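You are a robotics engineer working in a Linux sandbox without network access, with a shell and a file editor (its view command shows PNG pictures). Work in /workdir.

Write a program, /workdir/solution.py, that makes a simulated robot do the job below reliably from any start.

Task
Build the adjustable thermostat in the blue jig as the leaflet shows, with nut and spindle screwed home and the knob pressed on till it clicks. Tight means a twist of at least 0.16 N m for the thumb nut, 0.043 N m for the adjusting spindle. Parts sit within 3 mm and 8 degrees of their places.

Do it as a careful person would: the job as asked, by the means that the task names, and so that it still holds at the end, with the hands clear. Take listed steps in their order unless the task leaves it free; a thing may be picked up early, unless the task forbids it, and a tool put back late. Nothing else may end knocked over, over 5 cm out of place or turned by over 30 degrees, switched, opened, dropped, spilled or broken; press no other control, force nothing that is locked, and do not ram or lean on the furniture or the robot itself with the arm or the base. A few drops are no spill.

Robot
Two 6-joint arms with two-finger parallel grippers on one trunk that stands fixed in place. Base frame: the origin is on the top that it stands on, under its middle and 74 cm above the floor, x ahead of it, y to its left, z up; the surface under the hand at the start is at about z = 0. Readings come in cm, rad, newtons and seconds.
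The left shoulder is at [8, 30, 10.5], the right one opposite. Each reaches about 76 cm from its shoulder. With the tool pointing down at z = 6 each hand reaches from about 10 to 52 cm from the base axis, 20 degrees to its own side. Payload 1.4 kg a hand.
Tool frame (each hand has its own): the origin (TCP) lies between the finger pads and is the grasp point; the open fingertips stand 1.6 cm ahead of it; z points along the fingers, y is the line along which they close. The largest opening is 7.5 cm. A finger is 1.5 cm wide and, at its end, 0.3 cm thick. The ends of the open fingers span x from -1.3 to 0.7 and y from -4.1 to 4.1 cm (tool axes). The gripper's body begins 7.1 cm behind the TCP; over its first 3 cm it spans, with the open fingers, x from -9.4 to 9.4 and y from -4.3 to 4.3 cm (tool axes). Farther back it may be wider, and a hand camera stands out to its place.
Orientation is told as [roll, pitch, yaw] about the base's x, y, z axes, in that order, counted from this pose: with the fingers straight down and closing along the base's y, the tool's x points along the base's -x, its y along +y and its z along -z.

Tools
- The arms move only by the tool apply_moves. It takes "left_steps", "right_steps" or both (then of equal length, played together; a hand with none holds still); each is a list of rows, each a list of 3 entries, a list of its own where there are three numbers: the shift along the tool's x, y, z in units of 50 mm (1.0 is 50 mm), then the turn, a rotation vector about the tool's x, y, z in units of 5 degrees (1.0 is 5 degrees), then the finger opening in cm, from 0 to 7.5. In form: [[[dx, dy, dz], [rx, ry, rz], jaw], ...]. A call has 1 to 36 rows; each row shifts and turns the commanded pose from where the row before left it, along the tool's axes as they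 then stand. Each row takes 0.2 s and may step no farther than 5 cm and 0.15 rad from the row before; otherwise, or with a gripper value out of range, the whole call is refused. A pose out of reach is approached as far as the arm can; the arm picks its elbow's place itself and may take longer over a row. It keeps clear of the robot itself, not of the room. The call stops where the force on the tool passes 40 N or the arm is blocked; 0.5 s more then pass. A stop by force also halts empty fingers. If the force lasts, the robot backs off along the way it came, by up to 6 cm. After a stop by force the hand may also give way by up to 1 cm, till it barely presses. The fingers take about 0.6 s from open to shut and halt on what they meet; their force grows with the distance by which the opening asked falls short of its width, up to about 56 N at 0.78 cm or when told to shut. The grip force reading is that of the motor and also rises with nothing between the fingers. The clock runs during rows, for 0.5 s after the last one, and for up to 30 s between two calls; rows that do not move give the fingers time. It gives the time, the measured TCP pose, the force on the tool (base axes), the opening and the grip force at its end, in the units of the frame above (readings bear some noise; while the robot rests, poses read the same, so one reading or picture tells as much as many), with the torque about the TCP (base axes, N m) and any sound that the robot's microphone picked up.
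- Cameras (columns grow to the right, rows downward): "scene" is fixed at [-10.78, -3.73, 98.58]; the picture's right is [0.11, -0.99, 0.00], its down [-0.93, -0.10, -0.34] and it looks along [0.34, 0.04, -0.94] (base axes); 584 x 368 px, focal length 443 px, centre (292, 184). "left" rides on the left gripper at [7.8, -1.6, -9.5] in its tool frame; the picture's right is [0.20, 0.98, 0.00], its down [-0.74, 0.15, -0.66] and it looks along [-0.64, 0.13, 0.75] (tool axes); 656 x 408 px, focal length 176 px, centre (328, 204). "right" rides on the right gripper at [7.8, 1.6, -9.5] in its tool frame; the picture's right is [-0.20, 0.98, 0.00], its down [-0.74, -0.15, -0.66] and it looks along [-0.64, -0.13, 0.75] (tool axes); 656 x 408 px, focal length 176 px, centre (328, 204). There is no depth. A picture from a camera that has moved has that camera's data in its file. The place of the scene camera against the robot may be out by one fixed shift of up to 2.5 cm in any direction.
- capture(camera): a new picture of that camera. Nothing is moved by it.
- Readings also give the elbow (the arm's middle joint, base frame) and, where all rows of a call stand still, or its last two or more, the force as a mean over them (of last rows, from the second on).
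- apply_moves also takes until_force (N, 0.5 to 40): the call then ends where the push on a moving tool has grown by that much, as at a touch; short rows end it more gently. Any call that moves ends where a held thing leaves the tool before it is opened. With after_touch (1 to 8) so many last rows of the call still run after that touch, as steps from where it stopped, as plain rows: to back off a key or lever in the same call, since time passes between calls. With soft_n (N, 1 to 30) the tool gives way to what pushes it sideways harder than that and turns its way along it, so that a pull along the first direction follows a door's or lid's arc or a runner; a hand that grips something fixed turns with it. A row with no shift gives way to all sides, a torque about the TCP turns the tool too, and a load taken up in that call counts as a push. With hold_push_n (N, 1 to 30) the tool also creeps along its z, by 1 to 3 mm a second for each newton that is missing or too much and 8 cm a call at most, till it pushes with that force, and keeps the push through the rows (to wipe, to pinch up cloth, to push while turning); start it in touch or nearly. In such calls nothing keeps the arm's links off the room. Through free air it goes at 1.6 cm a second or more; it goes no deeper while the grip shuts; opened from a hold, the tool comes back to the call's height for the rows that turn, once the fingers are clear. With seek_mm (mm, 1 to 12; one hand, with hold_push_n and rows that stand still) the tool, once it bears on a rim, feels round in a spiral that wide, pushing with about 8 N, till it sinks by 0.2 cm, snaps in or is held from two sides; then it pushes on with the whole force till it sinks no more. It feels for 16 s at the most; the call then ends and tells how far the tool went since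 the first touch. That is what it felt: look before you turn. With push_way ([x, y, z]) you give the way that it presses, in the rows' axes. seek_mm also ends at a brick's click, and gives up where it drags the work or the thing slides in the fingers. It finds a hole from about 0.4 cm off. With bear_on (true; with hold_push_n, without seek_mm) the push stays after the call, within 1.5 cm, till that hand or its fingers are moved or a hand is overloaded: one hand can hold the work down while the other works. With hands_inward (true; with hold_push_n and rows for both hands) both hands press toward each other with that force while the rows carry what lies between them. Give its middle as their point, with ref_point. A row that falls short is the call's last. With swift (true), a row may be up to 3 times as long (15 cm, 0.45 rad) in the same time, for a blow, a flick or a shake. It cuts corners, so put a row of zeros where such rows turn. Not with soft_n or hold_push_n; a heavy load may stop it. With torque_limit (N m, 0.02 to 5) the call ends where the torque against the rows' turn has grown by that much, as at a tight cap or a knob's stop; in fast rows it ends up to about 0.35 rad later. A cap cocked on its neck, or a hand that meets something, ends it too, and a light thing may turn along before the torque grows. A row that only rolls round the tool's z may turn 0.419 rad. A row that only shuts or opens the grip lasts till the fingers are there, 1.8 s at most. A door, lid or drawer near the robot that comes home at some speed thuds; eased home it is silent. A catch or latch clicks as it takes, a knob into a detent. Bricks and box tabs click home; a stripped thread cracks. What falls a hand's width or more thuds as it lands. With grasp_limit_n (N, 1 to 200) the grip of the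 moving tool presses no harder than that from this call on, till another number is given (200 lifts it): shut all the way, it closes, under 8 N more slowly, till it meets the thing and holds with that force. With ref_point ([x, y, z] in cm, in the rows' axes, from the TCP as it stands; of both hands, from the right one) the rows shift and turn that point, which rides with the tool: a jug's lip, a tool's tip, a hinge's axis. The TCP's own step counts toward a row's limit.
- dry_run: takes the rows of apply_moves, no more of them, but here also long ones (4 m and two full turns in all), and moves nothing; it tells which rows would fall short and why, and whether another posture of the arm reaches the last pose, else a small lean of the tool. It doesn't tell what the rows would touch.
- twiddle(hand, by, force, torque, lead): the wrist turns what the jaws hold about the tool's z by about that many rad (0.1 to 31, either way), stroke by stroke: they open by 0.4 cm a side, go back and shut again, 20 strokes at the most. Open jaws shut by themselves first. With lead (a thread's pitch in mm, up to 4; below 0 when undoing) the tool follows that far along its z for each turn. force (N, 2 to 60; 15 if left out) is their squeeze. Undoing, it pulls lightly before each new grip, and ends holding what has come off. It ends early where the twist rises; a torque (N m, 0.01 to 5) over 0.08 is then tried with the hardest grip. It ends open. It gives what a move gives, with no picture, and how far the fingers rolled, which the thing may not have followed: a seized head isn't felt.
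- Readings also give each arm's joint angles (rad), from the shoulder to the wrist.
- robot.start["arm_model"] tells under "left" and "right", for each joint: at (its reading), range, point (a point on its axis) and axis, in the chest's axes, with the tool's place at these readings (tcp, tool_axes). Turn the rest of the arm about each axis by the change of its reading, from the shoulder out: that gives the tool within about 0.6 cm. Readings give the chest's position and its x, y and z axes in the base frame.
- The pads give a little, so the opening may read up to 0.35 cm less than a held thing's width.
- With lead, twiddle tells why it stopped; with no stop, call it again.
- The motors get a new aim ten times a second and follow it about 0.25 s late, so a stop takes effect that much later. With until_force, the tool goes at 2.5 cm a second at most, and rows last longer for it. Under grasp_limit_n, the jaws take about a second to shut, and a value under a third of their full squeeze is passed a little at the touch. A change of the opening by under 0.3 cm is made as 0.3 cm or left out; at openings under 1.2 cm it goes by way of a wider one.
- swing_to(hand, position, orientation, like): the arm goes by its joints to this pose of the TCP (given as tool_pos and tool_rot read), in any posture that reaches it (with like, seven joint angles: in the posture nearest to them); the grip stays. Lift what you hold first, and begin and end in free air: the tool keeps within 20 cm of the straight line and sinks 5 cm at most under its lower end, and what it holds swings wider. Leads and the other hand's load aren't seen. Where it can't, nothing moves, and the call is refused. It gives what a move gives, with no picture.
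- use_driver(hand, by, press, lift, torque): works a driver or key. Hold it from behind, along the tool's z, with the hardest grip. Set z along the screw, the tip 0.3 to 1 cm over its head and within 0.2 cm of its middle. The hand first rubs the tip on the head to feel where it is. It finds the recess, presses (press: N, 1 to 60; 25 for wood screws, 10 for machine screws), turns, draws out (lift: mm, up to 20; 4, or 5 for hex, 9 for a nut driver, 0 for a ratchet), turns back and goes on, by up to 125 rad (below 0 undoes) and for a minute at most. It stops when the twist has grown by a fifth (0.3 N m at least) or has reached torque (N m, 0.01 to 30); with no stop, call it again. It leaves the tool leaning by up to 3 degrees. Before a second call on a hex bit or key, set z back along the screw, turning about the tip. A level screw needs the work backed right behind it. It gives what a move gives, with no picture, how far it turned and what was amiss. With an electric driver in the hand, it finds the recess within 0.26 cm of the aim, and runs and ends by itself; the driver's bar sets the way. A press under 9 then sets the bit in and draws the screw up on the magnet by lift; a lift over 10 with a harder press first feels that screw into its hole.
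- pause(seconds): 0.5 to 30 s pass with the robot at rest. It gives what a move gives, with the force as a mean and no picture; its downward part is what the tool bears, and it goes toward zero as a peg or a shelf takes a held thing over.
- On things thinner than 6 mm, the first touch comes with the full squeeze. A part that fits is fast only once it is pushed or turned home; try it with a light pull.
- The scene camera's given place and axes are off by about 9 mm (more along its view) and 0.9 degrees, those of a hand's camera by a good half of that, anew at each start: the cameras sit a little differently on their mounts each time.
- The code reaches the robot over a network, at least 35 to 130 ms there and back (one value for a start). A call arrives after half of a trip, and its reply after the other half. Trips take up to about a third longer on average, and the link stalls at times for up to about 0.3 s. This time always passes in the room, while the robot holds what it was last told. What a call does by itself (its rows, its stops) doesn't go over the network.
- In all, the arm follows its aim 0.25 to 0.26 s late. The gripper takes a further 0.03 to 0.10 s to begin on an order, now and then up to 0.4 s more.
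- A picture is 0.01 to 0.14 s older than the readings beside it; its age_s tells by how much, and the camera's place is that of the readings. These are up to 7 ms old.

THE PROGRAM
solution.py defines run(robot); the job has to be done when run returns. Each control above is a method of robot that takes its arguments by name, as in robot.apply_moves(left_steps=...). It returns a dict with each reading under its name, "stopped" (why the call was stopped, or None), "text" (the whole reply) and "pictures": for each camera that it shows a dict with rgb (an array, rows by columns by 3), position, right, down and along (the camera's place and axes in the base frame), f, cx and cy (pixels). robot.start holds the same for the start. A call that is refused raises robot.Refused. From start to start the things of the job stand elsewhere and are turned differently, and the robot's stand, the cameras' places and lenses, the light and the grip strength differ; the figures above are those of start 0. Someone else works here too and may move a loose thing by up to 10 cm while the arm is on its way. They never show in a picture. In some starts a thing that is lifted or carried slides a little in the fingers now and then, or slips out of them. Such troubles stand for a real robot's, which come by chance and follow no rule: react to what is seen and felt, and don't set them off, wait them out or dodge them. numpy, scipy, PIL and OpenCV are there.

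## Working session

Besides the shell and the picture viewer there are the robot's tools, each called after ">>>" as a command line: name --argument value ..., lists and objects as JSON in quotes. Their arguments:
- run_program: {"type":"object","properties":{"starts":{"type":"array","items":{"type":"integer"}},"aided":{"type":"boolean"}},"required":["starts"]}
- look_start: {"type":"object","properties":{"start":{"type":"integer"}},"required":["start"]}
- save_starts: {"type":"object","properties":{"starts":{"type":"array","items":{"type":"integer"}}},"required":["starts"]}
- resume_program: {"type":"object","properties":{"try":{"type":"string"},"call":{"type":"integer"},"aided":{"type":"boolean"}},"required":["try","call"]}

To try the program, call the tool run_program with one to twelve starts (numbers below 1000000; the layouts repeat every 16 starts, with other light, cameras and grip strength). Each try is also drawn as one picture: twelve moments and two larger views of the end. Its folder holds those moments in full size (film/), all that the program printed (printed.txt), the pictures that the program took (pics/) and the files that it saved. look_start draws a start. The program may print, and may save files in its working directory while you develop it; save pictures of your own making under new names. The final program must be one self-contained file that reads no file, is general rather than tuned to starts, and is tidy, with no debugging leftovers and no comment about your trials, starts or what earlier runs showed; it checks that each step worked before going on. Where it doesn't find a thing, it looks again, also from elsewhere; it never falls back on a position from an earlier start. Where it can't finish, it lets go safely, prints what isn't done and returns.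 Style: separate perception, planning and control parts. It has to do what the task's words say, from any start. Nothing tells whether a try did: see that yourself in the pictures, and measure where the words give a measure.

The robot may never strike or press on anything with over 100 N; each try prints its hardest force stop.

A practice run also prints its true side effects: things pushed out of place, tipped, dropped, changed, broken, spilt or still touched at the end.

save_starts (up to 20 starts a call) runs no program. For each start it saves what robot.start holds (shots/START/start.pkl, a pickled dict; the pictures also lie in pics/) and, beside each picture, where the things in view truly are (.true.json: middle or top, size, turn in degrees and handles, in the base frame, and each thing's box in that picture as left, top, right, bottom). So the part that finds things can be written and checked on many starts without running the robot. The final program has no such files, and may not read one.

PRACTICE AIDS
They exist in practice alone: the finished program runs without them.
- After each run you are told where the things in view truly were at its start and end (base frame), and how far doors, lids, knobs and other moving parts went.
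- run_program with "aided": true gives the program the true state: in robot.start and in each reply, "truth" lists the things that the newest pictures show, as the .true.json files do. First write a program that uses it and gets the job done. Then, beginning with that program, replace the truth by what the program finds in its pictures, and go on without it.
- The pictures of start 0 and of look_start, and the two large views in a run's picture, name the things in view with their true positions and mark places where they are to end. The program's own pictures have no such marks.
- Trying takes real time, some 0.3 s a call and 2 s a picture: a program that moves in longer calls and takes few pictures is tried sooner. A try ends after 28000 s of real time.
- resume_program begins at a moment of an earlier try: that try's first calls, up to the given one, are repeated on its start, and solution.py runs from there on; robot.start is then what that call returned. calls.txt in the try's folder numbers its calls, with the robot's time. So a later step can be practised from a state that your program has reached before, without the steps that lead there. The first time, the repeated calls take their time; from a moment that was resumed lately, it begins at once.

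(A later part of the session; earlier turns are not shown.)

```bash
cd /workdir && cat solution.py && wc -l src/*.py && cat src/i_job.py
```

```text
import sys; sys.path.insert(0,'/workdir')
from harness import *
def run(robot):
    robot=start(robot); job=Job(robot)
    try:
        job.set_up(); job.take_stock()
        for step in STEPS[:NSTEPS]: job.carry_out(step)
    except Exception: log(traceback.format_exc()[-600:],loud=True)
    log('END',len(job.stack),[f'{a.backlash*1e3:.1f}' for a in job.rig.arms],loud=True)
    job.withdraw()
NSTEPS=3
   300 src/a_geometry.py
    90 src/b_models.py
   432 src/c_fit.py
   294 src/d_find.py
    78 src/e_kinematics.py
   289 src/f_arm.py
   172 src/g_scene.py
   288 src/h_plan.py
   540 src/i_job.py
  2483 total
from h_plan import *
# =============================================================================
# Planning: the job, step by step
# =============================================================================

# Each part goes over or into the mouth of a guide.  Heights count from the bracket's foot: that of the
# part's seat, that at which it is let go, and that at which it is clear of everything.
Step = collections.namedtuple("Step", "name guide mouth seat release clear")
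STUD, SLEEVE, SHAFT = (STUD_X, 0, STUD_TOP), (0, 0, 2.08), (0, 0, 4.68)
STEPS = (Step("bracket", "jig", (0, 0, 2.19), 0.0, 0.0, 0.3),
         Step("bimetal", "bracket", STUD, 0.5, 0.95, 4.2),
         Step("pin", "bimetal", (CUP_X, 0, CUP_TOP), 0.67, 0.72, 2.8),
         Step("tube", "bracket", STUD, 0.64, 1.4, 4.2),
         Step("spacer", "tube", SLEEVE, 0.62, 1.5, 4.2),
         Step("copper", "tube", SLEEVE, 1.24, 1.68, 4.2),
         Step("spacer", "tube", SLEEVE, 1.36, 1.85, 4.2),
         Step("brass", "tube", SLEEVE, 1.98, 2.35, 4.2),
         Step("spacer", "tube", SLEEVE, 2.1, 2.28, 4.2),
         Step("bridge", "bracket", STUD, 2.76, 2.9, 4.2),
         Step("washer", "bracket", STUD, 2.94, 3.4, 4.2),
         Step("nut", "bracket", STUD, 3.58, 3.7, 4.2),
         Step("spindle", "bridge", (BUSH_X, 0, BUSH_TOP), 3.0, 3.05, 4.3),
         Step("ring", "spindle", SHAFT, 5.47, 6.05, 7.2),
         Step("knob", "spindle", SHAFT, 5.87, 6.7, 7.2))
YAW_AIM = {"bracket": 0.007, "bridge": 0.012, "bimetal": 0.012, "copper": 0.02, "brass": 0.02, "tube": 0.025}
SEEN_SEATED = {"washer": 0.43, "knob": 0.5}      # the share of its edges that shows a part on its seat, if not 0.62
OFF_SEAT = np.array([0.2, 0.2, 0.4, 0.2, 0.2, 0.15])      # how a part may hang on its guide
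ASIDE = 0.05 * np.array([(0, 0), (0, 0), (1, 0), (-1, 0), (0, 1), (0, -1)])      # aims, one try after the other

# A thread's pitch, the height of its part when home, that of the fingertips over the part's foot, the grip,
# and the twist in N m to be read.  The grip slips before the thread can strip.
Thread = collections.namedtuple("Thread", "pitch home bite grip twist")
THREADS = {"nut": Thread(0.08, 3.1, 0.5, 40.0, 0.25), "spindle": Thread(0.1, 2.48, 2.22, 26.0, 0.08)}
HOLD_DOWN = 6.0      # keeps the bracket in its pocket against the twist

OVERVIEWS = np.array([(0.45, -0.44, 1.33, 1.39, np.pi / 2, 1.72), (0.18, -0.37, 1.89, 1.42, np.pi / 2, 0.63),
                      (0.14, -0.53, 1.92, 1.39, np.pi / 2, -1.0), (-0.5, -0.44, 1.5, 1.39, np.pi / 2, 0.0)])
GRIP_FORCE = 20.0
ROUGH = np.array([0.12, 0.12, 0.15, 0.03, 0.03, 0.03])
GRIPPING = np.array([0.06, 0.03, 0.05, 0.015, 0.025, 0.025])


class Mishap(Setback):
    """The load is no longer held as it has to be."""


class Failure(Exception):
    """The job cannot be finished."""


class Job:
    def __init__(self, robot):
        self.scene = Scene(robot)
        self.rig, self.belief, self.planner = self.scene.rig, self.scene.belief, Planner(self.scene)
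        self.stack, self.last_seen, self.source = [], {}, None

    # ---- getting about ----

    def go(self, arm, posture):
        for margin in ROUTE_MARGIN * np.array([1.0, 1.0, 0.6, 0.3]):
            route = self.planner.route(arm, posture, margin=margin)
            with contextlib.suppress(Balk):
                if route:
                    return arm.glide(route)
                way_out = self.planner.way_out(arm)
                if way_out is not None:
                    arm.glide([way_out], pace=1.5)
        raise Setback(f"there is no clear way for the {arm.side} arm")

    def park(self, *arms):
        for arm in sorted(arms, key=lambda arm: -arm.hand.place[2]):
            if np.abs(arm.q - PARKED).max() > 0.1:
                self.go(arm, PARKED)

    def go_over(self, arm, hand, heights):
        """Takes the hand to the first of these heights over the pose that is in easy reach."""
        postures, margins = arm.posture(np.array([raised(hand, height) for height in heights]))
        self.go(arm, postures[np.argmax(np.minimum(margins, 0.06))])

    def go_and_see(self, arm, sights, distances, elevations, **wishes):
        """Takes the arm's camera to where it sees these points, if it can."""
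        for _ in range(2):
            route = self.planner.viewpoint(arm, sights, distances, elevations, **wishes)
            with contextlib.suppress(Balk):
                if route:
                    arm.glide(route)
                    return True
        return False

    def rise(self, arm, height):
        """Lifts the hand straight up, at first in fine steps."""
        start = arm.hand.world
        for lift in (0.35, 0.8):
            arm.settle(arm.hand, raised(start, lift), np.array([0.06, 0.06, 0.2, 0.03, 0.03, 0.03]), 2)
        postures, margins = arm.posture(np.array([raised(start, lift) for lift in np.linspace(0.8, height, 6)]))
        arm.glide([arm.q + postures[max(0, (margins > 0.04).sum() - 1)] - postures[0]], pace=1.0)

    def servo(self, arm, frame, goal, tolerance, watchers, tries=4):
        """Moves and looks in turn till the frame is seen to be at the goal."""
        for _ in range(tries):
            arm.settle(frame, goal(), tolerance)
            self.scene.look(*watchers)
            if (np.abs(miss_of(frame, goal())) < 1.4 * tolerance).all():
                return True
        return False

    # ---- getting to know the table ----

    def set_up(self):
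        for arm in self.rig.arms:
            arm.relax()
            arm.glide([arm.q - 0.35 * SHOULDER, PARKED])
            for gap in (MAX_GAP, 4.0, 1.3):
                arm.open(gap)
                self.scene.fit_fingers(arm)
        views = []
        for swing, least_match in ((0.0, 0.8), (-0.2, 0.72), (0.15, 0.64), (-0.1, 0.56)):
            for arm in self.rig.arms:
                for posture in OVERVIEWS:
                    arm.glide([posture + swing * BASE_YAW])
                    views.append(self.scene.keep_view(arm))
                arm.glide([PARKED])
            if self.scene.find_scenery(views, least_match):
                return
        raise Setback("the jig, the board and the rack are not to be seen")

    def open_table(self):
        """The cells in which a part may lie within reach."""
        feet = [arm.foot for arm in self.rig.arms]
        in_reach = np.any([around(foot.place, 54.0) for foot in feet], axis=0)
        standing = footprint([*feet, self.scene.trunk]) | grown(footprint(self.scene.leaflets), 1.5)
        return in_reach & (CELLS[..., 0] > -3) & (CELLS[..., 0] < FAR_EDGE) & ~standing

    def survey(self, area, sharpness, distances, elevations):
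        """Takes stills till they show the area with so many pixels to the cm, as far as the arms get."""
        stills, points, lacking = [], at_level(CELLS, 1.0), area.copy()
        (left, right), across, few = self.rig.arms, CELLS[..., 1], min(10 / CELL ** 2, 0.2 * area.sum())
        for arm, share in ((left, across > -4), (right, across < 12), (left, across > -12)):
            while (lacking & share).any():
                crowd = cv2.GaussianBlur(np.float32(lacking & share), (0, 0), 5 / CELL) * (lacking & share)
                middle = CELLS[np.unravel_index(crowd.argmax(), crowd.shape)]
                sights = points[lacking & around(middle, 12.0)]
                if len(sights) <= few:
                    break
                share = share & ~around(middle, 6.0)
                self.park(self.rig.other(arm))
                if self.go_and_see(arm, sights[::len(sights) // 40 + 1], distances, elevations):
                    stills.append(self.scene.still(arm))
                    lacking &= stills[-1].sample(points)[1] < sharpness
        return stills

    def find_parts(self, names, area, attitudes, least_score):
        """Looks for these parts in the area, and more closely where it is in doubt."""
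        self.park(*self.rig.arms)
        known = self.scene.to_strangers
        self.scene.to_strangers = known * ~area
        try:
            stills = self.survey(area, 6.0, (18, 27), (0.9, 1.4))
        finally:
            self.scene.to_strangers = known
        for tries_left in (2, 1, 0):
            results = [(name, *self.scene.identify(stills, name, attitudes(name), area, least_score))
                       for name in sorted(names, key=BY_SIZE.index)]
            if not self.stack and len(names) > 1:
                self.scene.note_strangers(stills)
            doubtful = [result for result in results if result[2] and tries_left]
            for name, _, doubts in doubtful:
                for where in doubts:
                    stills += self.survey(around(carry(where, SHAPES[name].middle), 2.0), 8.0, (13, 18), (0.75, 1.15))
            names = [name for name, _, _ in doubtful]
            for part in filter(None, (part for _, part, _ in doubtful)):
                self.scene.parts.remove(part)

    def take_stock(self):
        area = self.open_table() & around(self.scene.fixtures["jig"].place - (0, 8, 0), 40.0)
        self.find_parts([step.name for step in STEPS], area, lambda name: ["lying" if name == "spindle" else "upright"], LIKELY)

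    def loose(self, name):
        return next((part for part in self.scene.parts if part.name == name and part not in self.stack), None)

    def lose(self, part):
        """Notes that the part is no longer where it was believed to be."""
        self.scene.parts.remove(part)
        self.last_seen[part.name] = part.place

    def search(self, name, radius, least_score):
        """Looks for a part that has gone astray around the place where it was last."""
        count, middle = len(self.scene.parts), self.last_seen.get(name, self.foot[:3, 3])
        self.find_parts([name], self.open_table() & around(middle, radius), attitudes_of, least_score)
        return self.scene.parts[-1] if len(self.scene.parts) > count else None

    def locate(self, name):
        """The loose part of this name, searched for farther and farther if need be."""
        part = self.loose(name)
        for radius, least_score in ((13.0, LIKELY + 0.1), (100.0, LIKELY), (20.0, LIKELY - 0.1)):
            part = part or self.search(name, radius, least_score)
        if not part:
            raise Failure(f"the {name} is nowhere to be seen")
        return part

    # ---- places in the thermostat ----

    def guide(self, step):
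        return next(thing for thing in (self.scene.fixtures["jig"], *self.stack) if thing.name == step.guide)

    @property
    def foot(self):
        """The pose of the bracket, or of its place in the jig."""
        return self.stack[0].world if self.stack else self.scene.fixtures["jig"].world @ pose(JIG_FLOOR * UP)

    def mouth(self, step):
        """Where the guide's mouth is, in the bracket's axes."""
        return carry(inverse(self.foot) @ self.guide(step).world, step.mouth)

    def on_guide(self, step, height, aligned=False):
        """The pose of the step's part at this height; `aligned` turns it like the square tube."""
        yaw = wrap(yaw_of(inverse(self.foot) @ self.guide(step).world), np.pi / 2) if step.guide == "tube" else 0.0
        return self.foot @ pose((*self.mouth(step)[:2], height), yaw * aligned)

    def height_of(self, part):
        return carry(inverse(self.foot), part.place)[2]

    # ---- handling ----

    def pick(self, part, way):
        arm, tip = way.arm, Frame(pose(TIP * UP), way.arm.hand)
        arm.open(way.width + SPARE_GAP)
        self.go_over(arm, part.world @ way.hold, (4.0, 3.0, 2.0))
        self.belief.widen(part, spread((0.1, 0.1, 0), 0), np.eye(3))
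        if part.parent is None and self.scene.shown(self.scene.look(arm), part) < 0.45:
            self.lose(part)
            raise Setback(f"the {part.name} is not where it was")
        for height, tolerance in ((1.6, ROUGH), (0.7, ROUGH * [1, 0.5, 1, 1, 1, 1]), (0.0, GRIPPING)):
            self.servo(arm, tip, lambda: raised(part.world @ way.hold @ tip.local, height), tolerance, [arm], 3)
        arm.shut(GRIP_FORCE)
        if abs(arm.gap - way.width + 0.1) > min(0.3, 0.45 * way.width):
            self.lose(part)
            raise Setback(f"the fingers missed the {part.name}")
        self.source = None if part.parent else part.world
        self.take(arm, part, way.hold)
        self.scene.look(arm)
        self.rise(arm, 3.0 if self.source is not None else 5.0)

    def take(self, arm, part, hold):
        """Notes that the part is in the hand, which has squared it up between the pads."""
        twist = twist_between(hold, inverse(part.world) @ arm.hand.world) * [1, 0, 1, 1, 1, 0]
        part.parent, part.local, arm.load = arm.hand, inverse(hold @ pose(twist[:3], twist[3:])), part
        self.belief.reset(part, spread((0.08, 0.02, 0.06), (0.03, 0.03, 0.015)), arm.hand.world[:3, :3])

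    def check_load(self, arm, watchers):
        """Measures anew how the load sits in the fingers."""
        part = arm.load
        self.belief.widen(part, spread((0.03, 0.01, 0.03), (0.01, 0.015, 0.005)), arm.hand.world[:3, :3])
        fit = self.scene.look(*watchers, wary=True)
        if arm.gap < 0.12 or (fit.seen(part, faint=True) > 60 and fit.match(part, faint=True) < 0.42):
            raise Mishap(f"the {part.name} is not in the fingers as it was")

    def set_down(self, arm, goal):
        """Lays the load down at this pose."""
        part = arm.load
        self.go_over(arm, goal @ inverse(part.local), (3.0, 2.0))
        with contextlib.suppress(Mishap):
            self.check_load(arm, [arm])
        for height in (1.2, 0.5, 0.05):
            self.servo(arm, part, lambda: raised(goal, height), np.array([0.05, 0.05, 0.07, 0.04, 0.04, 0.08]), [arm], 2)
        self.let_go(arm, raised(part.world, goal[2, 3] - part.place[2]), 0.15)
        self.rise(arm, 3.0 + part.shape.box[1, 2] / 2)
        self.scene.look(arm)

    def let_go(self, arm, where, doubt, parent=None):
        arm.open(arm.gap + 0.7)
        self.scene.rest(arm.load, where, doubt, doubt, parent)
        self.belief.widen(arm.load, spread((0, 0, 0.05), (0.02, 0.02, 0)))
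        arm.load = None

    def watch(self, arm, sights, hands):
        """Brings the other hand's camera to where it sees these points from the side, while the arm works."""
        other, along = self.rig.other(arm), unit((arm.camera.place - sights.mean(0)) * [1, 1, 0])
        watching = self.go_and_see(other, sights, (10, 22), (0.15, 0.9), company=hands,
                                   merit=lambda towards: -0.8 * (towards @ along) ** 2 - 0.4 * towards[:, 2])
        return [arm, other] if watching else [arm]

    def loosen(self, part):
        """Allows for what a touch may have shifted."""
        self.belief.widen(part, spread(0.02, 0.01))
        for thing in self.stack:
            play = 0.03 if thing.name == "tube" else 0.02 if thing is self.stack[-1] else 0.005
            self.belief.widen(thing, spread((0.015, 0.015, 0.004), (0.006, 0.004, play * (thing.name not in ROUND))))

    def lower(self, arm, step, goal, watchers):
        """Takes the load from just over the guide's mouth down to where it is let go; tells whether it got there."""
        part, entry = arm.load, self.mouth(step)[2]
        rest = entry - 0.3 - step.release
        for height in np.linspace(entry - 0.3, step.release, int(rest / 0.9 + 1.8)) if rest > 0.15 else [step.release]:
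            sideways = 0.035 if height > entry - 0.5 else 0.06
            tolerance = np.array([sideways, sideways, 0.07, 0.045, 0.045, 1.3 * YAW_AIM.get(part.name, 0.1)])
            arm.settle(part, goal(height), tolerance, 4)
            self.loosen(part)
            self.scene.look(*watchers)
            if self.height_of(part) > max(height + 0.17, entry - 0.3) or self.height_of(part) > height + 0.4:
                return False
        return True

    def thread_on(self, arm, step, spin):
        """Brings the load over the guide and down along it; gives the arms that watch."""
        part, entry, yaw, aside = arm.load, self.mouth(step)[2], YAW_AIM.get(step.name, 0.1), ASIDE[0]

        def goal(height):
            return self.on_guide(step, height, height > step.release) @ pose((*aside, 0)) @ spin

        def hand_at(height):
            return goal(height) @ inverse(part.local)
        self.go_over(arm, hand_at(step.clear), (2.5, 1.8, 1.2))
        rim = carry(self.on_guide(step, entry), [(0.5 * np.cos(a), 0.5 * np.sin(a), z) for a in QUARTERS for z in (-0.3, 0.3)])
        low = part.shape.edges[part.shape.edges[:, 2] < 0.65, :3]
        sights = np.vstack([rim, carry(goal(entry + 0.2), low[::len(low) // 12])])
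        watchers = self.watch(arm, sights, [hand_at(entry + 0.2), hand_at(step.release)])
        self.scene.look(*watchers)
        rough, fine = np.array([0.07, 0.07, 0.1, 0.018, 0.018, yaw]), np.array([0.025, 0.025, 0.07, 0.035, 0.035, yaw])
        self.servo(arm, part, lambda: goal(step.clear + 0.8), rough, watchers, 1)
        self.check_load(arm, watchers)
        for height in np.arange(step.clear + 0.3, entry + 0.5, -0.9):
            self.servo(arm, part, lambda: goal(height), rough, watchers, 2)
        for aside in ASIDE:
            self.servo(arm, part, lambda: goal(entry + 0.16), fine, watchers, 6)
            if self.lower(arm, step, goal, watchers):
                return watchers
            self.servo(arm, part, lambda: goal(entry + 0.5), rough, watchers, 1)
            self.loosen(part)
            self.check_load(arm, watchers)
        raise Setback(f"the {part.name} does not go onto the {step.guide}")

    def mount(self, arm, step, spin):
        """Threads the load on, after a setback anew with the other hand looking from elsewhere."""
        for tries_left in (2, 1, 0):
            try:
                return self.thread_on(arm, step, spin)
            except Setback as setback:
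                if isinstance(setback, Mishap) or arm.gap < 0.12 or not tries_left:
                    raise
                print(f"Trying again to thread the {step.name} on: {setback}.")
            self.park(self.rig.other(arm))
            if self.height_of(arm.load) < step.clear + 0.5:
                self.rise(arm, step.clear + 1.5 - self.height_of(arm.load))

    def press_home(self, arm, step, spin, watchers):
        """Pushes the load on, harder and harder; tells whether it has clicked."""
        part, sounds = arm.load, self.rig.sounds
        sounds.clear()
        arm.shut(200.0)
        for force in [*range(4, 37, 3)] * 2:
            hand = self.on_guide(step, max(self.height_of(part), step.seat + 0.1) - 0.05) @ spin @ inverse(part.local)
            with contextlib.suppress(Setback):
                arm.push(part.place, force, arm.posture(hand)[0])
            self.loosen(part)
            self.scene.look(*watchers)
            if any("snap" in sound or "click" in sound for sound in sounds):
                arm.relax()
                return True
        arm.relax()
        return False

    def wind(self, arm, thread, commands, idle, stride):
        """Turns the grip along the commands, till the twist has twice been well over the idle readings."""
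        taut, row = 0, 1
        while row < len(commands) and taut < 2:
            rows = commands[row:row + stride]
            twist, row = arm.trace(rows), row + stride
            rise = twist - np.median(idle) if idle else 0.0
            taut = taut + 1 if rise > thread.twist else 0
            if rise > 0.5 * thread.twist:
                stride = 1
            else:
                idle.append(twist)
        return taut == 2

    def screw_home(self, part, step):
        thread, width = THREADS[part.name], CONTACTS[part.name][0][3]

        def hand(lift=0.0):
            return self.on_guide(step, self.height_of(part) + thread.bite + TIP + lift) @ pose(rotation=TOOL_DOWN)
        arm, turns = self.planner.stroke(hand())
        tip, top, idle = Frame(pose(TIP * UP), arm.hand), part.shape.box[1, 2] - thread.bite, []
        self.park(self.rig.other(arm))
        arm.open(width + 1.2)
        self.go_over(arm, hand() @ turns[0], top + np.array([2.0, 1.5, 1.0]))
        for lift in np.arange(top + 0.5, 0.5, -1.0):
            self.servo(arm, tip, lambda: hand(lift) @ turns[0] @ tip.local, ROUGH, [arm], 2)
        for _ in range(20):
            self.servo(arm, tip, lambda: hand() @ turns[0] @ tip.local, GRIPPING * [1, 1.3, 2, 1.7, 1, 4], [arm])
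            to_go = self.height_of(part) - thread.home
            arm.shut(thread.grip)
            sinks = np.linspace(0, 0.6 * thread.pitch, len(turns))
            postures = arm.posture(np.array([hand(-sink) @ turned for sink, turned in zip(sinks, turns)]))[0]
            commands = arm.led(postures) + arm.yielding(postures, part.place, HOLD_DOWN)
            tight = self.wind(arm, thread, commands, idle, 2 if to_go < 0.16 else 4 if to_go < 0.3 else 8)
            arm.trace([arm.q - SAG])
            arm.open(width + 1.2)
            self.scene.rest(part, self.on_guide(step, thread.home + max(to_go - 0.4 * thread.pitch, -0.05)), 0.03, 0, self.stack[0])
            self.belief.widen(part, spread((0, 0, 0.1), (0.02, 0.02, 0)))
            self.loosen(part)
            self.scene.look(arm)
            if tight and self.height_of(part) < thread.home + 0.2:
                self.rise(arm, top + 1.5)
                return True
            row = np.abs(postures[:, 5] - arm.q[5]).argmin()
            arm.trace(arm.led(arm.posture(hand(0.1) @ turns[max(row, 1)::-1])[0]))
            arm.relax()
            self.scene.look(arm)
        raise Setback(f"the {part.name} does not come tight")

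    # ---- the steps ----

    def examine(self, part, views, arm):
        """Measures a part near its seat, from more sides if the views will not do; tells how well it shows."""
        seat, enough = part.world, SEEN_SEATED.get(part.name, 0.62)
        sights = carry(seat, part.shape.edges[::len(part.shape.edges) // 20, :3])
        for extra in range(4):
            if extra:
                sides = unit([(view.camera.place - part.middle) * [1, 1, 0] for view in views])
                with contextlib.suppress(Setback):
                    self.park(self.rig.other(arm))
                self.go_and_see(arm, sights, (8, 13), (0.3, 0.9),
                                merit=lambda towards: -((towards @ sides.T) ** 2).mean(1) - 0.5 * (towards @ sides.T).max(1))
                views = views + self.scene.frozen_views(arm)
            fit = self.scene.measure(part, seat, views)
            if fit.match(part, faint=True) > enough and fit.seen(part, faint=True) > (100 if part.name == "pin" else 50):
                break
        lead = 15 + 0.12 * fit.seen(part, faint=True)
        return self.scene.relocate(part, views, fit, pose(part.middle), OFF_SEAT, lead).match(part, faint=True) / enough

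    def check_seat(self, part, step, watchers):
        """Makes sure that the part sits in its place; if not, it counts as loose again."""
        shown = self.examine(part, self.scene.frozen_views(*watchers), watchers[-1])
        if shown < 0.9:
            self.lose(part)
            if self.search(part.name, 13.0, LIKELY + 0.1):
                raise Setback(f"the {part.name} has not stayed on its seat")
            if shown < 0.7:
                raise Setback(f"the {part.name} is not to be seen on its seat")
            self.scene.parts.append(part)
        miss = twist_between(self.on_guide(step, step.seat), part.world)
        yaw = 0.0 if part.name in (*ROUND, "tube") else miss[5] / (0.055 if part.name == "bimetal" else 0.09)
        if np.abs([*miss[:3] / 0.27, tilt_of(inverse(self.foot) @ part.world) / 0.11, yaw]).max() > 1:
            raise Setback(f"the {part.name} sits askew")

    def fit_part(self, step):
        """Takes the step's part to its seat, by way of the table if one grip will not do; tells whether it is there."""
        part = self.locate(step.name)
        goal, rise = self.on_guide(step, step.release), max(step.clear, STUD_TOP) + 1.0 - step.release
        self.park(*self.rig.arms)
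        way = self.planner.transfer(part, part.world, goal, rise)
        if not way:
            way = self.planner.relay(part, goal, rise)
            if not way:
                raise Setback(f"no grip takes the {part.name} to its seat")
            self.pick(part, way)
            self.set_down(way.arm, way.goal)
            return False
        arm, spin = way.arm, inverse(goal) @ way.goal
        self.pick(part, way)
        watchers = self.mount(arm, step, spin)
        loose = step.name == "knob" and not self.press_home(arm, step, spin, watchers)
        self.let_go(arm, self.on_guide(step, step.seat) @ spin, 0.04, self.stack[0] if self.stack else self.scene.fixtures["jig"])
        with contextlib.suppress(Setback):
            self.rise(arm, rise + 0.5)
        if loose:
            raise Setback("the knob does not click")
        self.check_seat(part, step, watchers)
        self.stack.append(part)
        return True

    def keep_pin(self):
        """Makes sure that the pin still stands in its cup, and sets it in anew if not."""
        pin, step = next(part for part in self.stack if part.name == "pin"), STEPS[2]
        self.stack.remove(pin)
        try:
            self.check_seat(pin, step, sorted(self.rig.arms, key=lambda arm: -np.linalg.norm(arm.foot.place - pin.place)))
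            self.stack.append(pin)
        except Setback as setback:
            print(f"Setting the pin in anew: {setback}.")
            self.carry_out(step)

    def free_hands(self):
        """Puts back what a hand still holds, and lifts the hands clear of the work."""
        for arm in self.rig.arms:
            with contextlib.suppress(Setback):
                if arm.load and arm.gap > 0.12:
                    self.rise(arm, 4.5)
                    self.park(self.rig.other(arm))
                    spot = next(self.planner.free_spots(arm.load, "upright", arm.load.place))
                    self.set_down(arm, pose((*spot[:2, 3], 0), yaw_of(arm.load.world)) if self.source is None else self.source)
            if arm.load:
                self.lose(arm.load)
                arm.load = None
            with contextlib.suppress(Setback):
                if not arm.jaw:
                    arm.open(arm.gap + 0.7)
                if arm.hand.place[2] < 12:
                    self.rise(arm, 4.5)

    def persist(self, what, action):
        """Repeats an action till it works, freeing the hands after each setback."""
        self.planner.whim = 0.0
        for _ in range(7):
            try:
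                if action():
                    return
            except Setback as setback:
                print(f"Trying again to {what}: {setback}.")
                self.planner.whim += 0.15
                self.free_hands()
        raise Failure(f"it was not possible to {what}")

    def carry_out(self, step):
        if step.name == "brass":      # the last moment at which the pin can be got at
            self.keep_pin()
        self.persist(f"fit the {step.name}", lambda: self.fit_part(step))
        if step.name in THREADS:
            self.persist(f"screw the {step.name} home", lambda: self.screw_home(self.stack[-1], step))

    def withdraw(self):
        self.free_hands()
        for arm in self.rig.arms * 2:
            with contextlib.suppress(Setback):
                self.park(arm)


def run(robot):
    job, steps = Job(robot), list(STEPS)
    try:
        job.set_up()
        job.take_stock()
        while steps:
            job.carry_out(steps[0])
            steps.pop(0)
        print("The thermostat is built.")
    except (Setback, Failure) as reason:
        print(f"Stopped, as {reason}. Not done: {', '.join(step.name for step in steps)}.")
    job.withdraw()
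```

```bash
cd /workdir && cat harness.py
```

```text
"""Development only: logging, overlays, checkpoints."""
import sys,os,pickle,time,json,glob,traceback
sys.path[:0]=['/workdir/src','/workdir']
import i_job
from i_job import *
np.set_printoptions(precision=2,suppress=True,linewidth=200)
T0=time.time()
class Proxy:
    def __init__(s,robot,calls=0): s.__dict__.update(robot=robot,calls=calls,start=robot.start,Refused=robot.Refused,truth={},last=robot.start); s.note(robot.start)
    def note(s,r):
        tr=r.get('truth') or []
        if isinstance(tr,dict): tr=tr.get('things',[])
        s.now=tr
        for t in tr:
            k=(t['name'],)+(tuple(np.round(t['centre'][:2])) if 'spacer' in t['name'] else ()); s.truth[k]=t
    def __getattr__(s,name):
        f=getattr(s.robot,name)
        def g(**k):
            s.calls+=1; r=f(**k); s.note(r)
            if 'time' in r: s.last=r
            if name not in('capture','dry_run'):
                if r.get('stopped') or any(w in r['text'].lower() for w in ('short','click','crack','thud','sound','hear')):
                    log('TEXT',name,r.get('stopped'),[l for l in r['text'].split('\n') if l and not l.startswith(('left_','right_','chest','time'))],[k for k in r if k not in s.start and k!='truth'])
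            return r
        return g
ROBOT=[None]; LOG=[None]
def log(*a,loud=False):
    if LOG[0] is None: LOG[0]=open('log.txt','w')
    r=ROBOT[0]; line=f"[{r.calls if r else 0} {time.time()-T0:.0f}s] "+' '.join(f'{x:.2f}' if isinstance(x,float) else str(x) for x in a)
    print(line,file=LOG[0],flush=True)
    if loud: print(line)
SH={**{k:v for k,v in SHAPES.items()},'f0':FINGERS[0],'f1':FINGERS[1]}; SHID={id(v):k for k,v in SH.items()}
class P(pickle.Pickler):
    def persistent_id(s,o):
        if isinstance(o,Proxy): return 'robot'
        if isinstance(o,Shape): return SHID.get(id(o))
class U(pickle.Unpickler):
    def persistent_load(s,k): return ROBOT[0] if k=='robot' else SH[k]
def save(name,o):
    with open(name,'wb') as f: P(f).dump(o)
def load(name):
    with open(name,'rb') as f: return U(f).load()
def overlay(c,focus=None,s=3,half=(75,60),dots=True):
    cs=c if isinstance(c,list) else [c]
    v=cs[0].view; im=cv2.resize(v.rgb[:,:,::-1].astype('u1'),None,fx=s,fy=s,interpolation=cv2.INTER_CUBIC)
    for c in cs if dots else []:
      for p,o,k,cl,u in zip(c.pixels,c.offsets,c.contrast,c.clear,c.usable):
        if not u: continue
        col=(0,255,0) if (abs(o)<.8 and k>9) else (0,0,255)
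        if not cl: col=(255,255,0) if col[1] else (255,0,255)
        cv2.circle(im,tuple(int(x) for x in ((p+.5)*s*16-8)),9,col,-1,cv2.LINE_AA,4)
    if focus is not None:
        x,y=np.clip(v.project(focus)[0],half,v.size-half).astype(int); im=im[(y-half[1])*s:(y+half[1])*s,(x-half[0])*s:(x+half[0])*s]
    return np.ascontiguousarray(im[::-1,::-1])
FOCUS=[None]; N=[0]
def safely(hook,*a,**k):
    try: hook(*a,**k)
    except Exception: log('HOOKERROR',traceback.format_exc()[-300:])
def wrap_method(cls,name,after=None,before=None):
    f=getattr(cls,name)
    def g(self,*a,**k):
        if before: safely(before,self,*a,**k)
        t=time.time(); r=f(self,*a,**k)
        if after: safely(after,self,r,time.time()-t,*a,**k)
        return r
    setattr(cls,name,g)
def sig(b,f): return np.sqrt(np.diag(b.of(f)))*[10,10,10,1e3,1e3,1e3]
MM=np.array([10,10,10,1e3,1e3,1e3])
def V(t): return '['+' '.join(f'{x:.1f}' for x in t[:3])+'|'+' '.join(f'{x:.0f}' for x in t[3:])+']'
def after_fit(s,fit,dt,views,*a,**k):
    N[0]+=1; p=FOCUS[0] if FOCUS[0] in s.parts else None; os.makedirs('dbg',exist_ok=True)
    ims=[overlay(cs,p.middle,4) if p else overlay(cs,None,2) for v in views for cs in [[c for c in fit.contours if c.view is v]]]
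    im=np.hstack(ims); cv2.putText(im,f'{N[0]} {p.name if p else ""}',(4,16),0,.6,(0,255,255),1); cv2.imwrite(f'dbg/{N[0]:04d}.jpg',im,[1,88])
    txt=' '.join(f'{b.name[:5]}={fit.match(b,faint=b is p):.2f}/{fit.seen(b,faint=b is p):.0f}' for b in ([p,s.fixtures['jig']] if p else list(s.fixtures.values())) if fit.seen(b,faint=True))
    hands=' '.join(a.side[0]+V(fit.moved[a.hand]*MM) for a in s.rig.arms if a.hand in fit.moved)
    if p and p in [a.load for a in s.rig.arms]: txt+=' '+truth_miss(p,s)
    log(f'  look{N[0]}',txt,hands,*(['part',V(twist_between(CFG['was'],p.local)*MM),'sig',V(sig(s.belief,p))] if p else []))
    JOB[0] and watch_stack(JOB[0])
JOB=[None]; LASTT={}
def watch_stack(job):
    for p in job.stack:
        if p.name=='spacer': continue
        for t in ROBOT[0].now:
            if NAMES.get(t['name'])==p.name:
                now=np.r_[t['centre'],0 if p.name in ROUND else t['yaw'],t['tilt']]; old=LASTT.setdefault(p.name,now)
                if (np.abs(now-old)>[.15,.15,.15,1.5,1.5]).any(): log('MOVED',p.name,old,'->',now); LASTT[p.name]=now
def before_fit(s,views,*a,**k):
    once=CFG.pop('once',None); CFG['was']=FOCUS[0] and FOCUS[0].local
    if CFG.get('keep') or once:
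        os.makedirs('dbg',exist_ok=True)
        for v in views: v.__dict__.pop('tints',None); v.__dict__.pop('ridges',None)
        save(f'dbg/{N[0]+1:04d}{once or ""}.pkl',(s,views,FOCUS[0]))
CFG={}
def instrument():
    wrap_method(Scene,'fit',after_fit,before_fit)
    wrap_method(Scene,'fit_fingers',lambda s,r,dt,arm:log('fingers',arm.side,arm.gap,r,arm.camera.local[:3,3],sig(s.belief,arm.camera).round(1)))
    st={}
    wrap_method(Arm,'settle',lambda s,r,dt,frame,goal,tol,*a:log('  settle',r,ROBOT[0].calls-st['n'],V(st['m']),'->',V(miss_of(frame,goal)*MM)),lambda s,frame,goal,*a:st.update(n=ROBOT[0].calls,m=miss_of(frame,goal)*MM))
    wrap_method(Arm,'shut',lambda s,r,dt,f:log('shut',s.gap,ROBOT[0].last[s.side+'_grasp_force']))
    wrap_method(Planner,'route',lambda s,r,dt,arm,goal,*a,**k:log('route',arm.side,len(r or ''),f'{dt:.1f}s',arm.hand_pose(goal)[:3,3].round(1)))
    wrap_method(Planner,'viewpoint',lambda s,r,dt,arm,target,*a,**k:log('viewpoint',arm.side,f'{dt:.1f}s',target.mean(0),None if r is None else (arm.hand_pose(r[-1])@arm.camera.local)[:3,3]-target.mean(0)))
    def tr(s,r,dt,part,start,*a,**k):
        log('transfer',part.name,start[:3,3],f'{dt:.1f}s',st.pop('asked',0),st.pop('no',0),*([None] if r is None else [r.merit,r.arm.side,'contact',carry(r.hold,[0,0,TIP]),'toolz',(start@r.hold)[:3,2],'toolx',(start@r.hold)[:3,0],(r.goal@r.hold)[:3,0]]))
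    wrap_method(Planner,'transfer',tr)
    wrap_method(Arm,'objection',lambda s,r,dt,p:r and len(p)!=12 and log('objection',len(p),r[:230]))
    def pl(s,r,dt,step,**k):
        if not CFG.get('pulses'): return
        I=lambda v:' '.join(f'{x*1e3:5.1f}' for x in v); l=ROBOT[0].last
        log('      pulse',I(step),'|',I(s.q-st['q']),'| dz',I(s.dead_zone[(step>0).astype(int),np.arange(6)]/DEAD_ZONE/1e3),l[s.side+'_ft_force'])
    wrap_method(Arm,'_pulse',pl,lambda s,step:st.update(q=s.q.copy()))
    wrap_method(Job,'pick',lambda s,r,dt,part,way:log('PICKED',part.name,way.arm.side,way.arm.gap,near_truth(part)),lambda s,part,*a,**k:FOCUS.__setitem__(0,part))
    def rl(s,r,dt,part,views,fit,*a):
        if r is not fit: log('RELOCATE',part.name,len(views),f'{fit.match(part,faint=True):.2f} -> {r.match(part,faint=True):.2f}/{r.seen(part,faint=True)}',V(twist_between(st['rl'],part.local)*MM),truth_miss(part,s))
    wrap_method(Scene,'relocate',rl,lambda s,part,*a:st.update(rl=part.local))
    def me(s,fit,dt,part,where,views):
        FOCUS[0]=part; st['me']=f'{fit.match(part,faint=True):.2f}/{fit.seen(part,faint=True)}x{len(views)}'; st['mv']=views
        cv2.imwrite(f'dbg/{N[0]:04d}m.jpg',np.hstack([overlay(c,part.middle,4,(50,50)) for c in fit.contours]),[1,88])
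    wrap_method(Scene,'measure',me)
    def ex(s,r,dt,part,*a):
        step=next(x for x in STEPS[len(s.stack)::-1] if x.name==part.name)
        log('EXAMINE',part.name,st['me'],f'{r:.2f}',V(twist_between(s.on_guide(step,step.seat),part.world)*MM),f'tilt {np.degrees(tilt_of(inverse(s.foot)@part.world)):.1f}',near_truth(part))
        for v in st['mv']: v.__dict__.pop('tints',None); v.__dict__.pop('ridges',None)
        save(f'dbg/{N[0]:04d}exam.pkl',(s.scene,st['mv'],part))
    wrap_method(Job,'examine',ex)
    wrap_method(Job,'lower',lambda s,r,dt,arm,step,*a:log('LOWER',step.name,r,f'{s.height_of(arm.load)-step.release:.2f}'))
    wrap_method(Planner,'way_out',lambda s,r,dt,arm:log('WAYOUT',arm.side,r is not None,arm.hand.place))
    def idn(s,r,dt,stills,name,*a):
        log('IDENT',name,len(stills),f'{dt:.1f}s',[f'{g.score:.2f}' for g in st['g'][:3]],len(r[1]),*([r[0].place,f'{np.degrees(yaw_of(r[0].world)):.0f}/{np.degrees(tilt_of(r[0].world)):.0f}',near_truth(r[0],True)] if r[0] else [None]))
    wrap_method(Scene,'identify',idn)
    import g_scene; gp=g_scene.guess_part
    def gp2(*a): st['g']=gp(*a); return st['g']
    g_scene.guess_part=gp2
    def fs(s,r,dt,views,*a):
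        log('SCENERY',r,f'{dt:.1f}s',{n:f.place[:2] for n,f in s.fixtures.items()},[(l.place[:2],int(np.degrees(yaw_of(l.world)))) for l in s.leaflets])
    wrap_method(Scene,'find_scenery',fs,lambda s,views,*a:save('scenery.pkl',(s,views)))
    def ns(s,r,dt,stills):
        out=[]
        for x in stills:
            x=copy.copy(x); x.__dict__.pop('tints'); x.__dict__.pop('untold'); out.append(x)
        save('stills.pkl',(s,out,ROBOT[0].truth))
    wrap_method(Scene,'note_strangers',ns)
    wrap_method(Job,'fit_part',None,lambda s,step:JOB.__setitem__(0,s))
    wrap_method(Job,'wind',lambda s,r,dt,arm,th,c,idle,stride:log('WIND',r,stride,f'h {s.height_of(s.stack[-1]):.2f}',st.pop('tw'),near_truth(s.stack[-1])),lambda *a:st.update(tw=[]))
    wrap_method(Arm,'trace',lambda s,r,dt,c:st.get('tw',[]).append(r))
    wrap_method(Arm,'push',lambda s,r,dt,p,f,q:log('PUSH',f,ROBOT[0].last[s.side+'_ft_force'],s.load.place,near_truth(s.load)))
    def co(s,r,dt,step):
        log('DONE',step.name,near_truth(s.stack[-1]),near_truth(s.stack[0])); checkpoint(s,len(s.stack))
    wrap_method(Job,'carry_out',co)
    wrap_method(Job,'take_stock',lambda s,r,dt:checkpoint(s,0))
    def fh(s):
        if sys.exc_info()[1] and sys.exc_info()[1] is not st.get('exc'):
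            st['exc']=sys.exc_info()[1]; log('RECOVER',sys.exc_info()[1],near_truth(FOCUS[0]) if FOCUS[0] else ''); checkpoint(s,f'r{ROBOT[0].calls}')
    wrap_method(Job,'free_hands',None,fh)
    wrap_method(Job,'check_load',None,lambda *a:CFG.update(once='load'))
    wrap_method(Arm,'may_take',lambda s,r,dt,q:st.update(asked=st.get('asked',0)+1,no=st.get('no',0)+(not r)))
def truth_miss(part,scene):
    ts=[t for t in ROBOT[0].now if NAMES.get(t['name'])==part.name]
    if not ts: return ''
    t=min(ts,key=lambda t:np.linalg.norm(part.middle-t['centre'])); d=t['centre']-part.middle
    return 'HELD[%.0f %.0f %.0f|%.0f/%.0f]'%(*d*10,t['tilt'],np.degrees(tilt_of(part.world)))
def near_truth(part,all=False):
    r=ROBOT[0]; ts=[t for t in (r.truth.values() if all else r.now) if NAMES.get(t['name'])==part.name]
    if not ts: return 'unseen'
    t=min(ts,key=lambda t:np.linalg.norm(part.middle-t['centre'])); return f"T{t['centre']} {t['yaw']:.0f}/{t['tilt']:.0f} z{t['foot_top_z']}"
NAMES={'thermostat bracket':'bracket','bimetal strip':'bimetal','ceramic push pin':'pin','ceramic spacer':'spacer','copper contact blade':'copper','brass contact blade':'brass','steel bridge':'bridge','washer':'washer','red stop ring':'ring','thumb nut':'nut','adjusting spindle':'spindle','black knob':'knob','square ceramic tube':'tube'}
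def truth_pose(t):
    n=NAMES[t['name']]; c=np.array(t['centre'],float); y=np.radians(t['yaw'])
    if n=='spindle' and t['tilt']>45: return pose([c[0],c[1],.9],y)@pose(rotation=[0,-np.pi/2,0])@pose([0,0,-2.34])
    return pose([c[0],c[1],1.4 if n=='brass' and t['foot_top_z'][0]>.5 else t['foot_top_z'][0]],y)@pose([-SHAPES[n].middle[0],0,0])
def start(robot,**cfg):
    CFG.update(cfg); instrument(); ROBOT[0]=Proxy(robot); return ROBOT[0]
def checkpoint(job,name):
    save(f'ck_{name}.pkl',(job,ROBOT[0].calls,ROBOT[0].truth)); log('CHECKPOINT',name,'call',ROBOT[0].calls)
def resume(path):
    job,ROBOT[0].__dict__['calls'],ROBOT[0].__dict__['truth']=load(path); return job
def add_truth_parts(job,truth):
    jig=job.scene.fixtures['jig']; p=jig.place
    true=np.array([27.5 if p[0]>25 else 22.5,np.round((p[1]-1)/5)*5+1,0]); fix=jig.world@inverse(pose(true,-np.pi/2))
    for t in truth.values():
        if t['name'] in NAMES:
            part=job.scene.add_part(NAMES[t['name']],fix@truth_pose(t))
    return fix
def tell(r,side):
    log('REPLY',{k.replace(side+'_',''):v for k,v in r.items() if (k.startswith(side) and 'elbow' not in k) or k in('stopped','time','sound')})
    log('TEXT',' / '.join(l for l in r['text'].split('\n') if not l.startswith(('left_','right_','chest','time')))[:900])
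def truths(job,*names):
    r=ROBOT[0]; log('TRUTH',[(NAMES[t['name']],t['centre'],t['yaw'],t['tilt'],t['foot_top_z']) for t in r.now if NAMES.get(t['name']) in names])
```

>>> run_program --starts '[4]' --aided true

```text
start 4: the program ran to its end; ended at 599 s after 634 calls; force stops 0; side effects: none; picture: runs/028_start4/film.png
truly, at the start (base frame, cm): thermostat bracket middle [9.9, 12.4, 2.1], turned 90.0 degrees; bimetal strip middle [20.4, 30.8, 1.8], turned -90.0 degrees; square ceramic tube middle [28.0, -19.0, 1.0], turned 158.0 degrees; ceramic spacer middle [20.5, -4.6, 2.7], turned -90.0 degrees; copper contact blade middle [24.5, 30.1, 1.6], turned -90.0 degrees; ceramic spacer middle [27.5, -8.2, 1.9], turned -105.0 degrees; brass contact blade middle [29.2, 30.7, 1.4], turned -99.0 degrees; ceramic spacer middle [20.5, -13.4, 2.7], turned -90.0 degrees; steel bridge middle [34.5, 31.4, 1.8], turned -81.0 degrees; washer middle [25.3, -4.6, 2.5], turned -90.0 degrees; red stop ring middle [25.3, -13.4, 2.6], turned -90.0 degrees; thumb nut middle [31.0, 4.5, 0.6], turned 163.0 degrees; adjusting spindle middle [32.0, 17.4, 0.9], turned 108.0 degrees; black knob middle [39.0, -20.9, 0.9], turned -50.0 degrees; stiff-lead thermostat middle [32.6, -31.2, 4.7], turned -84.0 degrees; stiff-lead thermostat middle [32.6, -37.3, 4.7], turned -103.0 degrees
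truly, at the end (base frame, cm): thermostat bracket middle [22.5, 11.0, 4.0], turned -90.0 degrees; bimetal strip middle [22.5, 11.2, 2.8], turned -89.0 degrees; ceramic push pin middle [22.6, 9.0, 3.2], turned 71.0 degrees; square ceramic tube middle [28.0, -19.0, 1.0], turned 158.0 degrees; ceramic spacer middle [20.5, -4.6, 2.7], turned -90.0 degrees; copper contact blade middle [24.5, 30.1, 1.6], turned -90.0 degrees; ceramic spacer middle [27.5, -8.2, 1.9], turned -105.0 degrees; brass contact blade middle [29.2, 30.7, 1.4], turned -99.0 degrees; ceramic spacer middle [20.5, -13.4, 2.7], turned -90.0 degrees; steel bridge middle [34.5, 31.4, 1.8], turned -81.0 degrees; washer middle [25.3, -4.6, 2.5], turned -90.0 degrees; red stop ring middle [25.3, -13.4, 2.6], turned -90.0 degrees; thumb nut middle [31.0, 4.5, 0.6], turned 163.0 degrees; adjusting spindle middle [32.0, 17.4, 0.9], turned 108.0 degrees; black knob middle [39.0, -20.9, 0.9], turned -50.0 degrees; stiff-lead thermostat middle [32.6, -31.2, 4.7], turned -84.0 degrees
[627 388s] END 3 ['1.2', '1.3']
```

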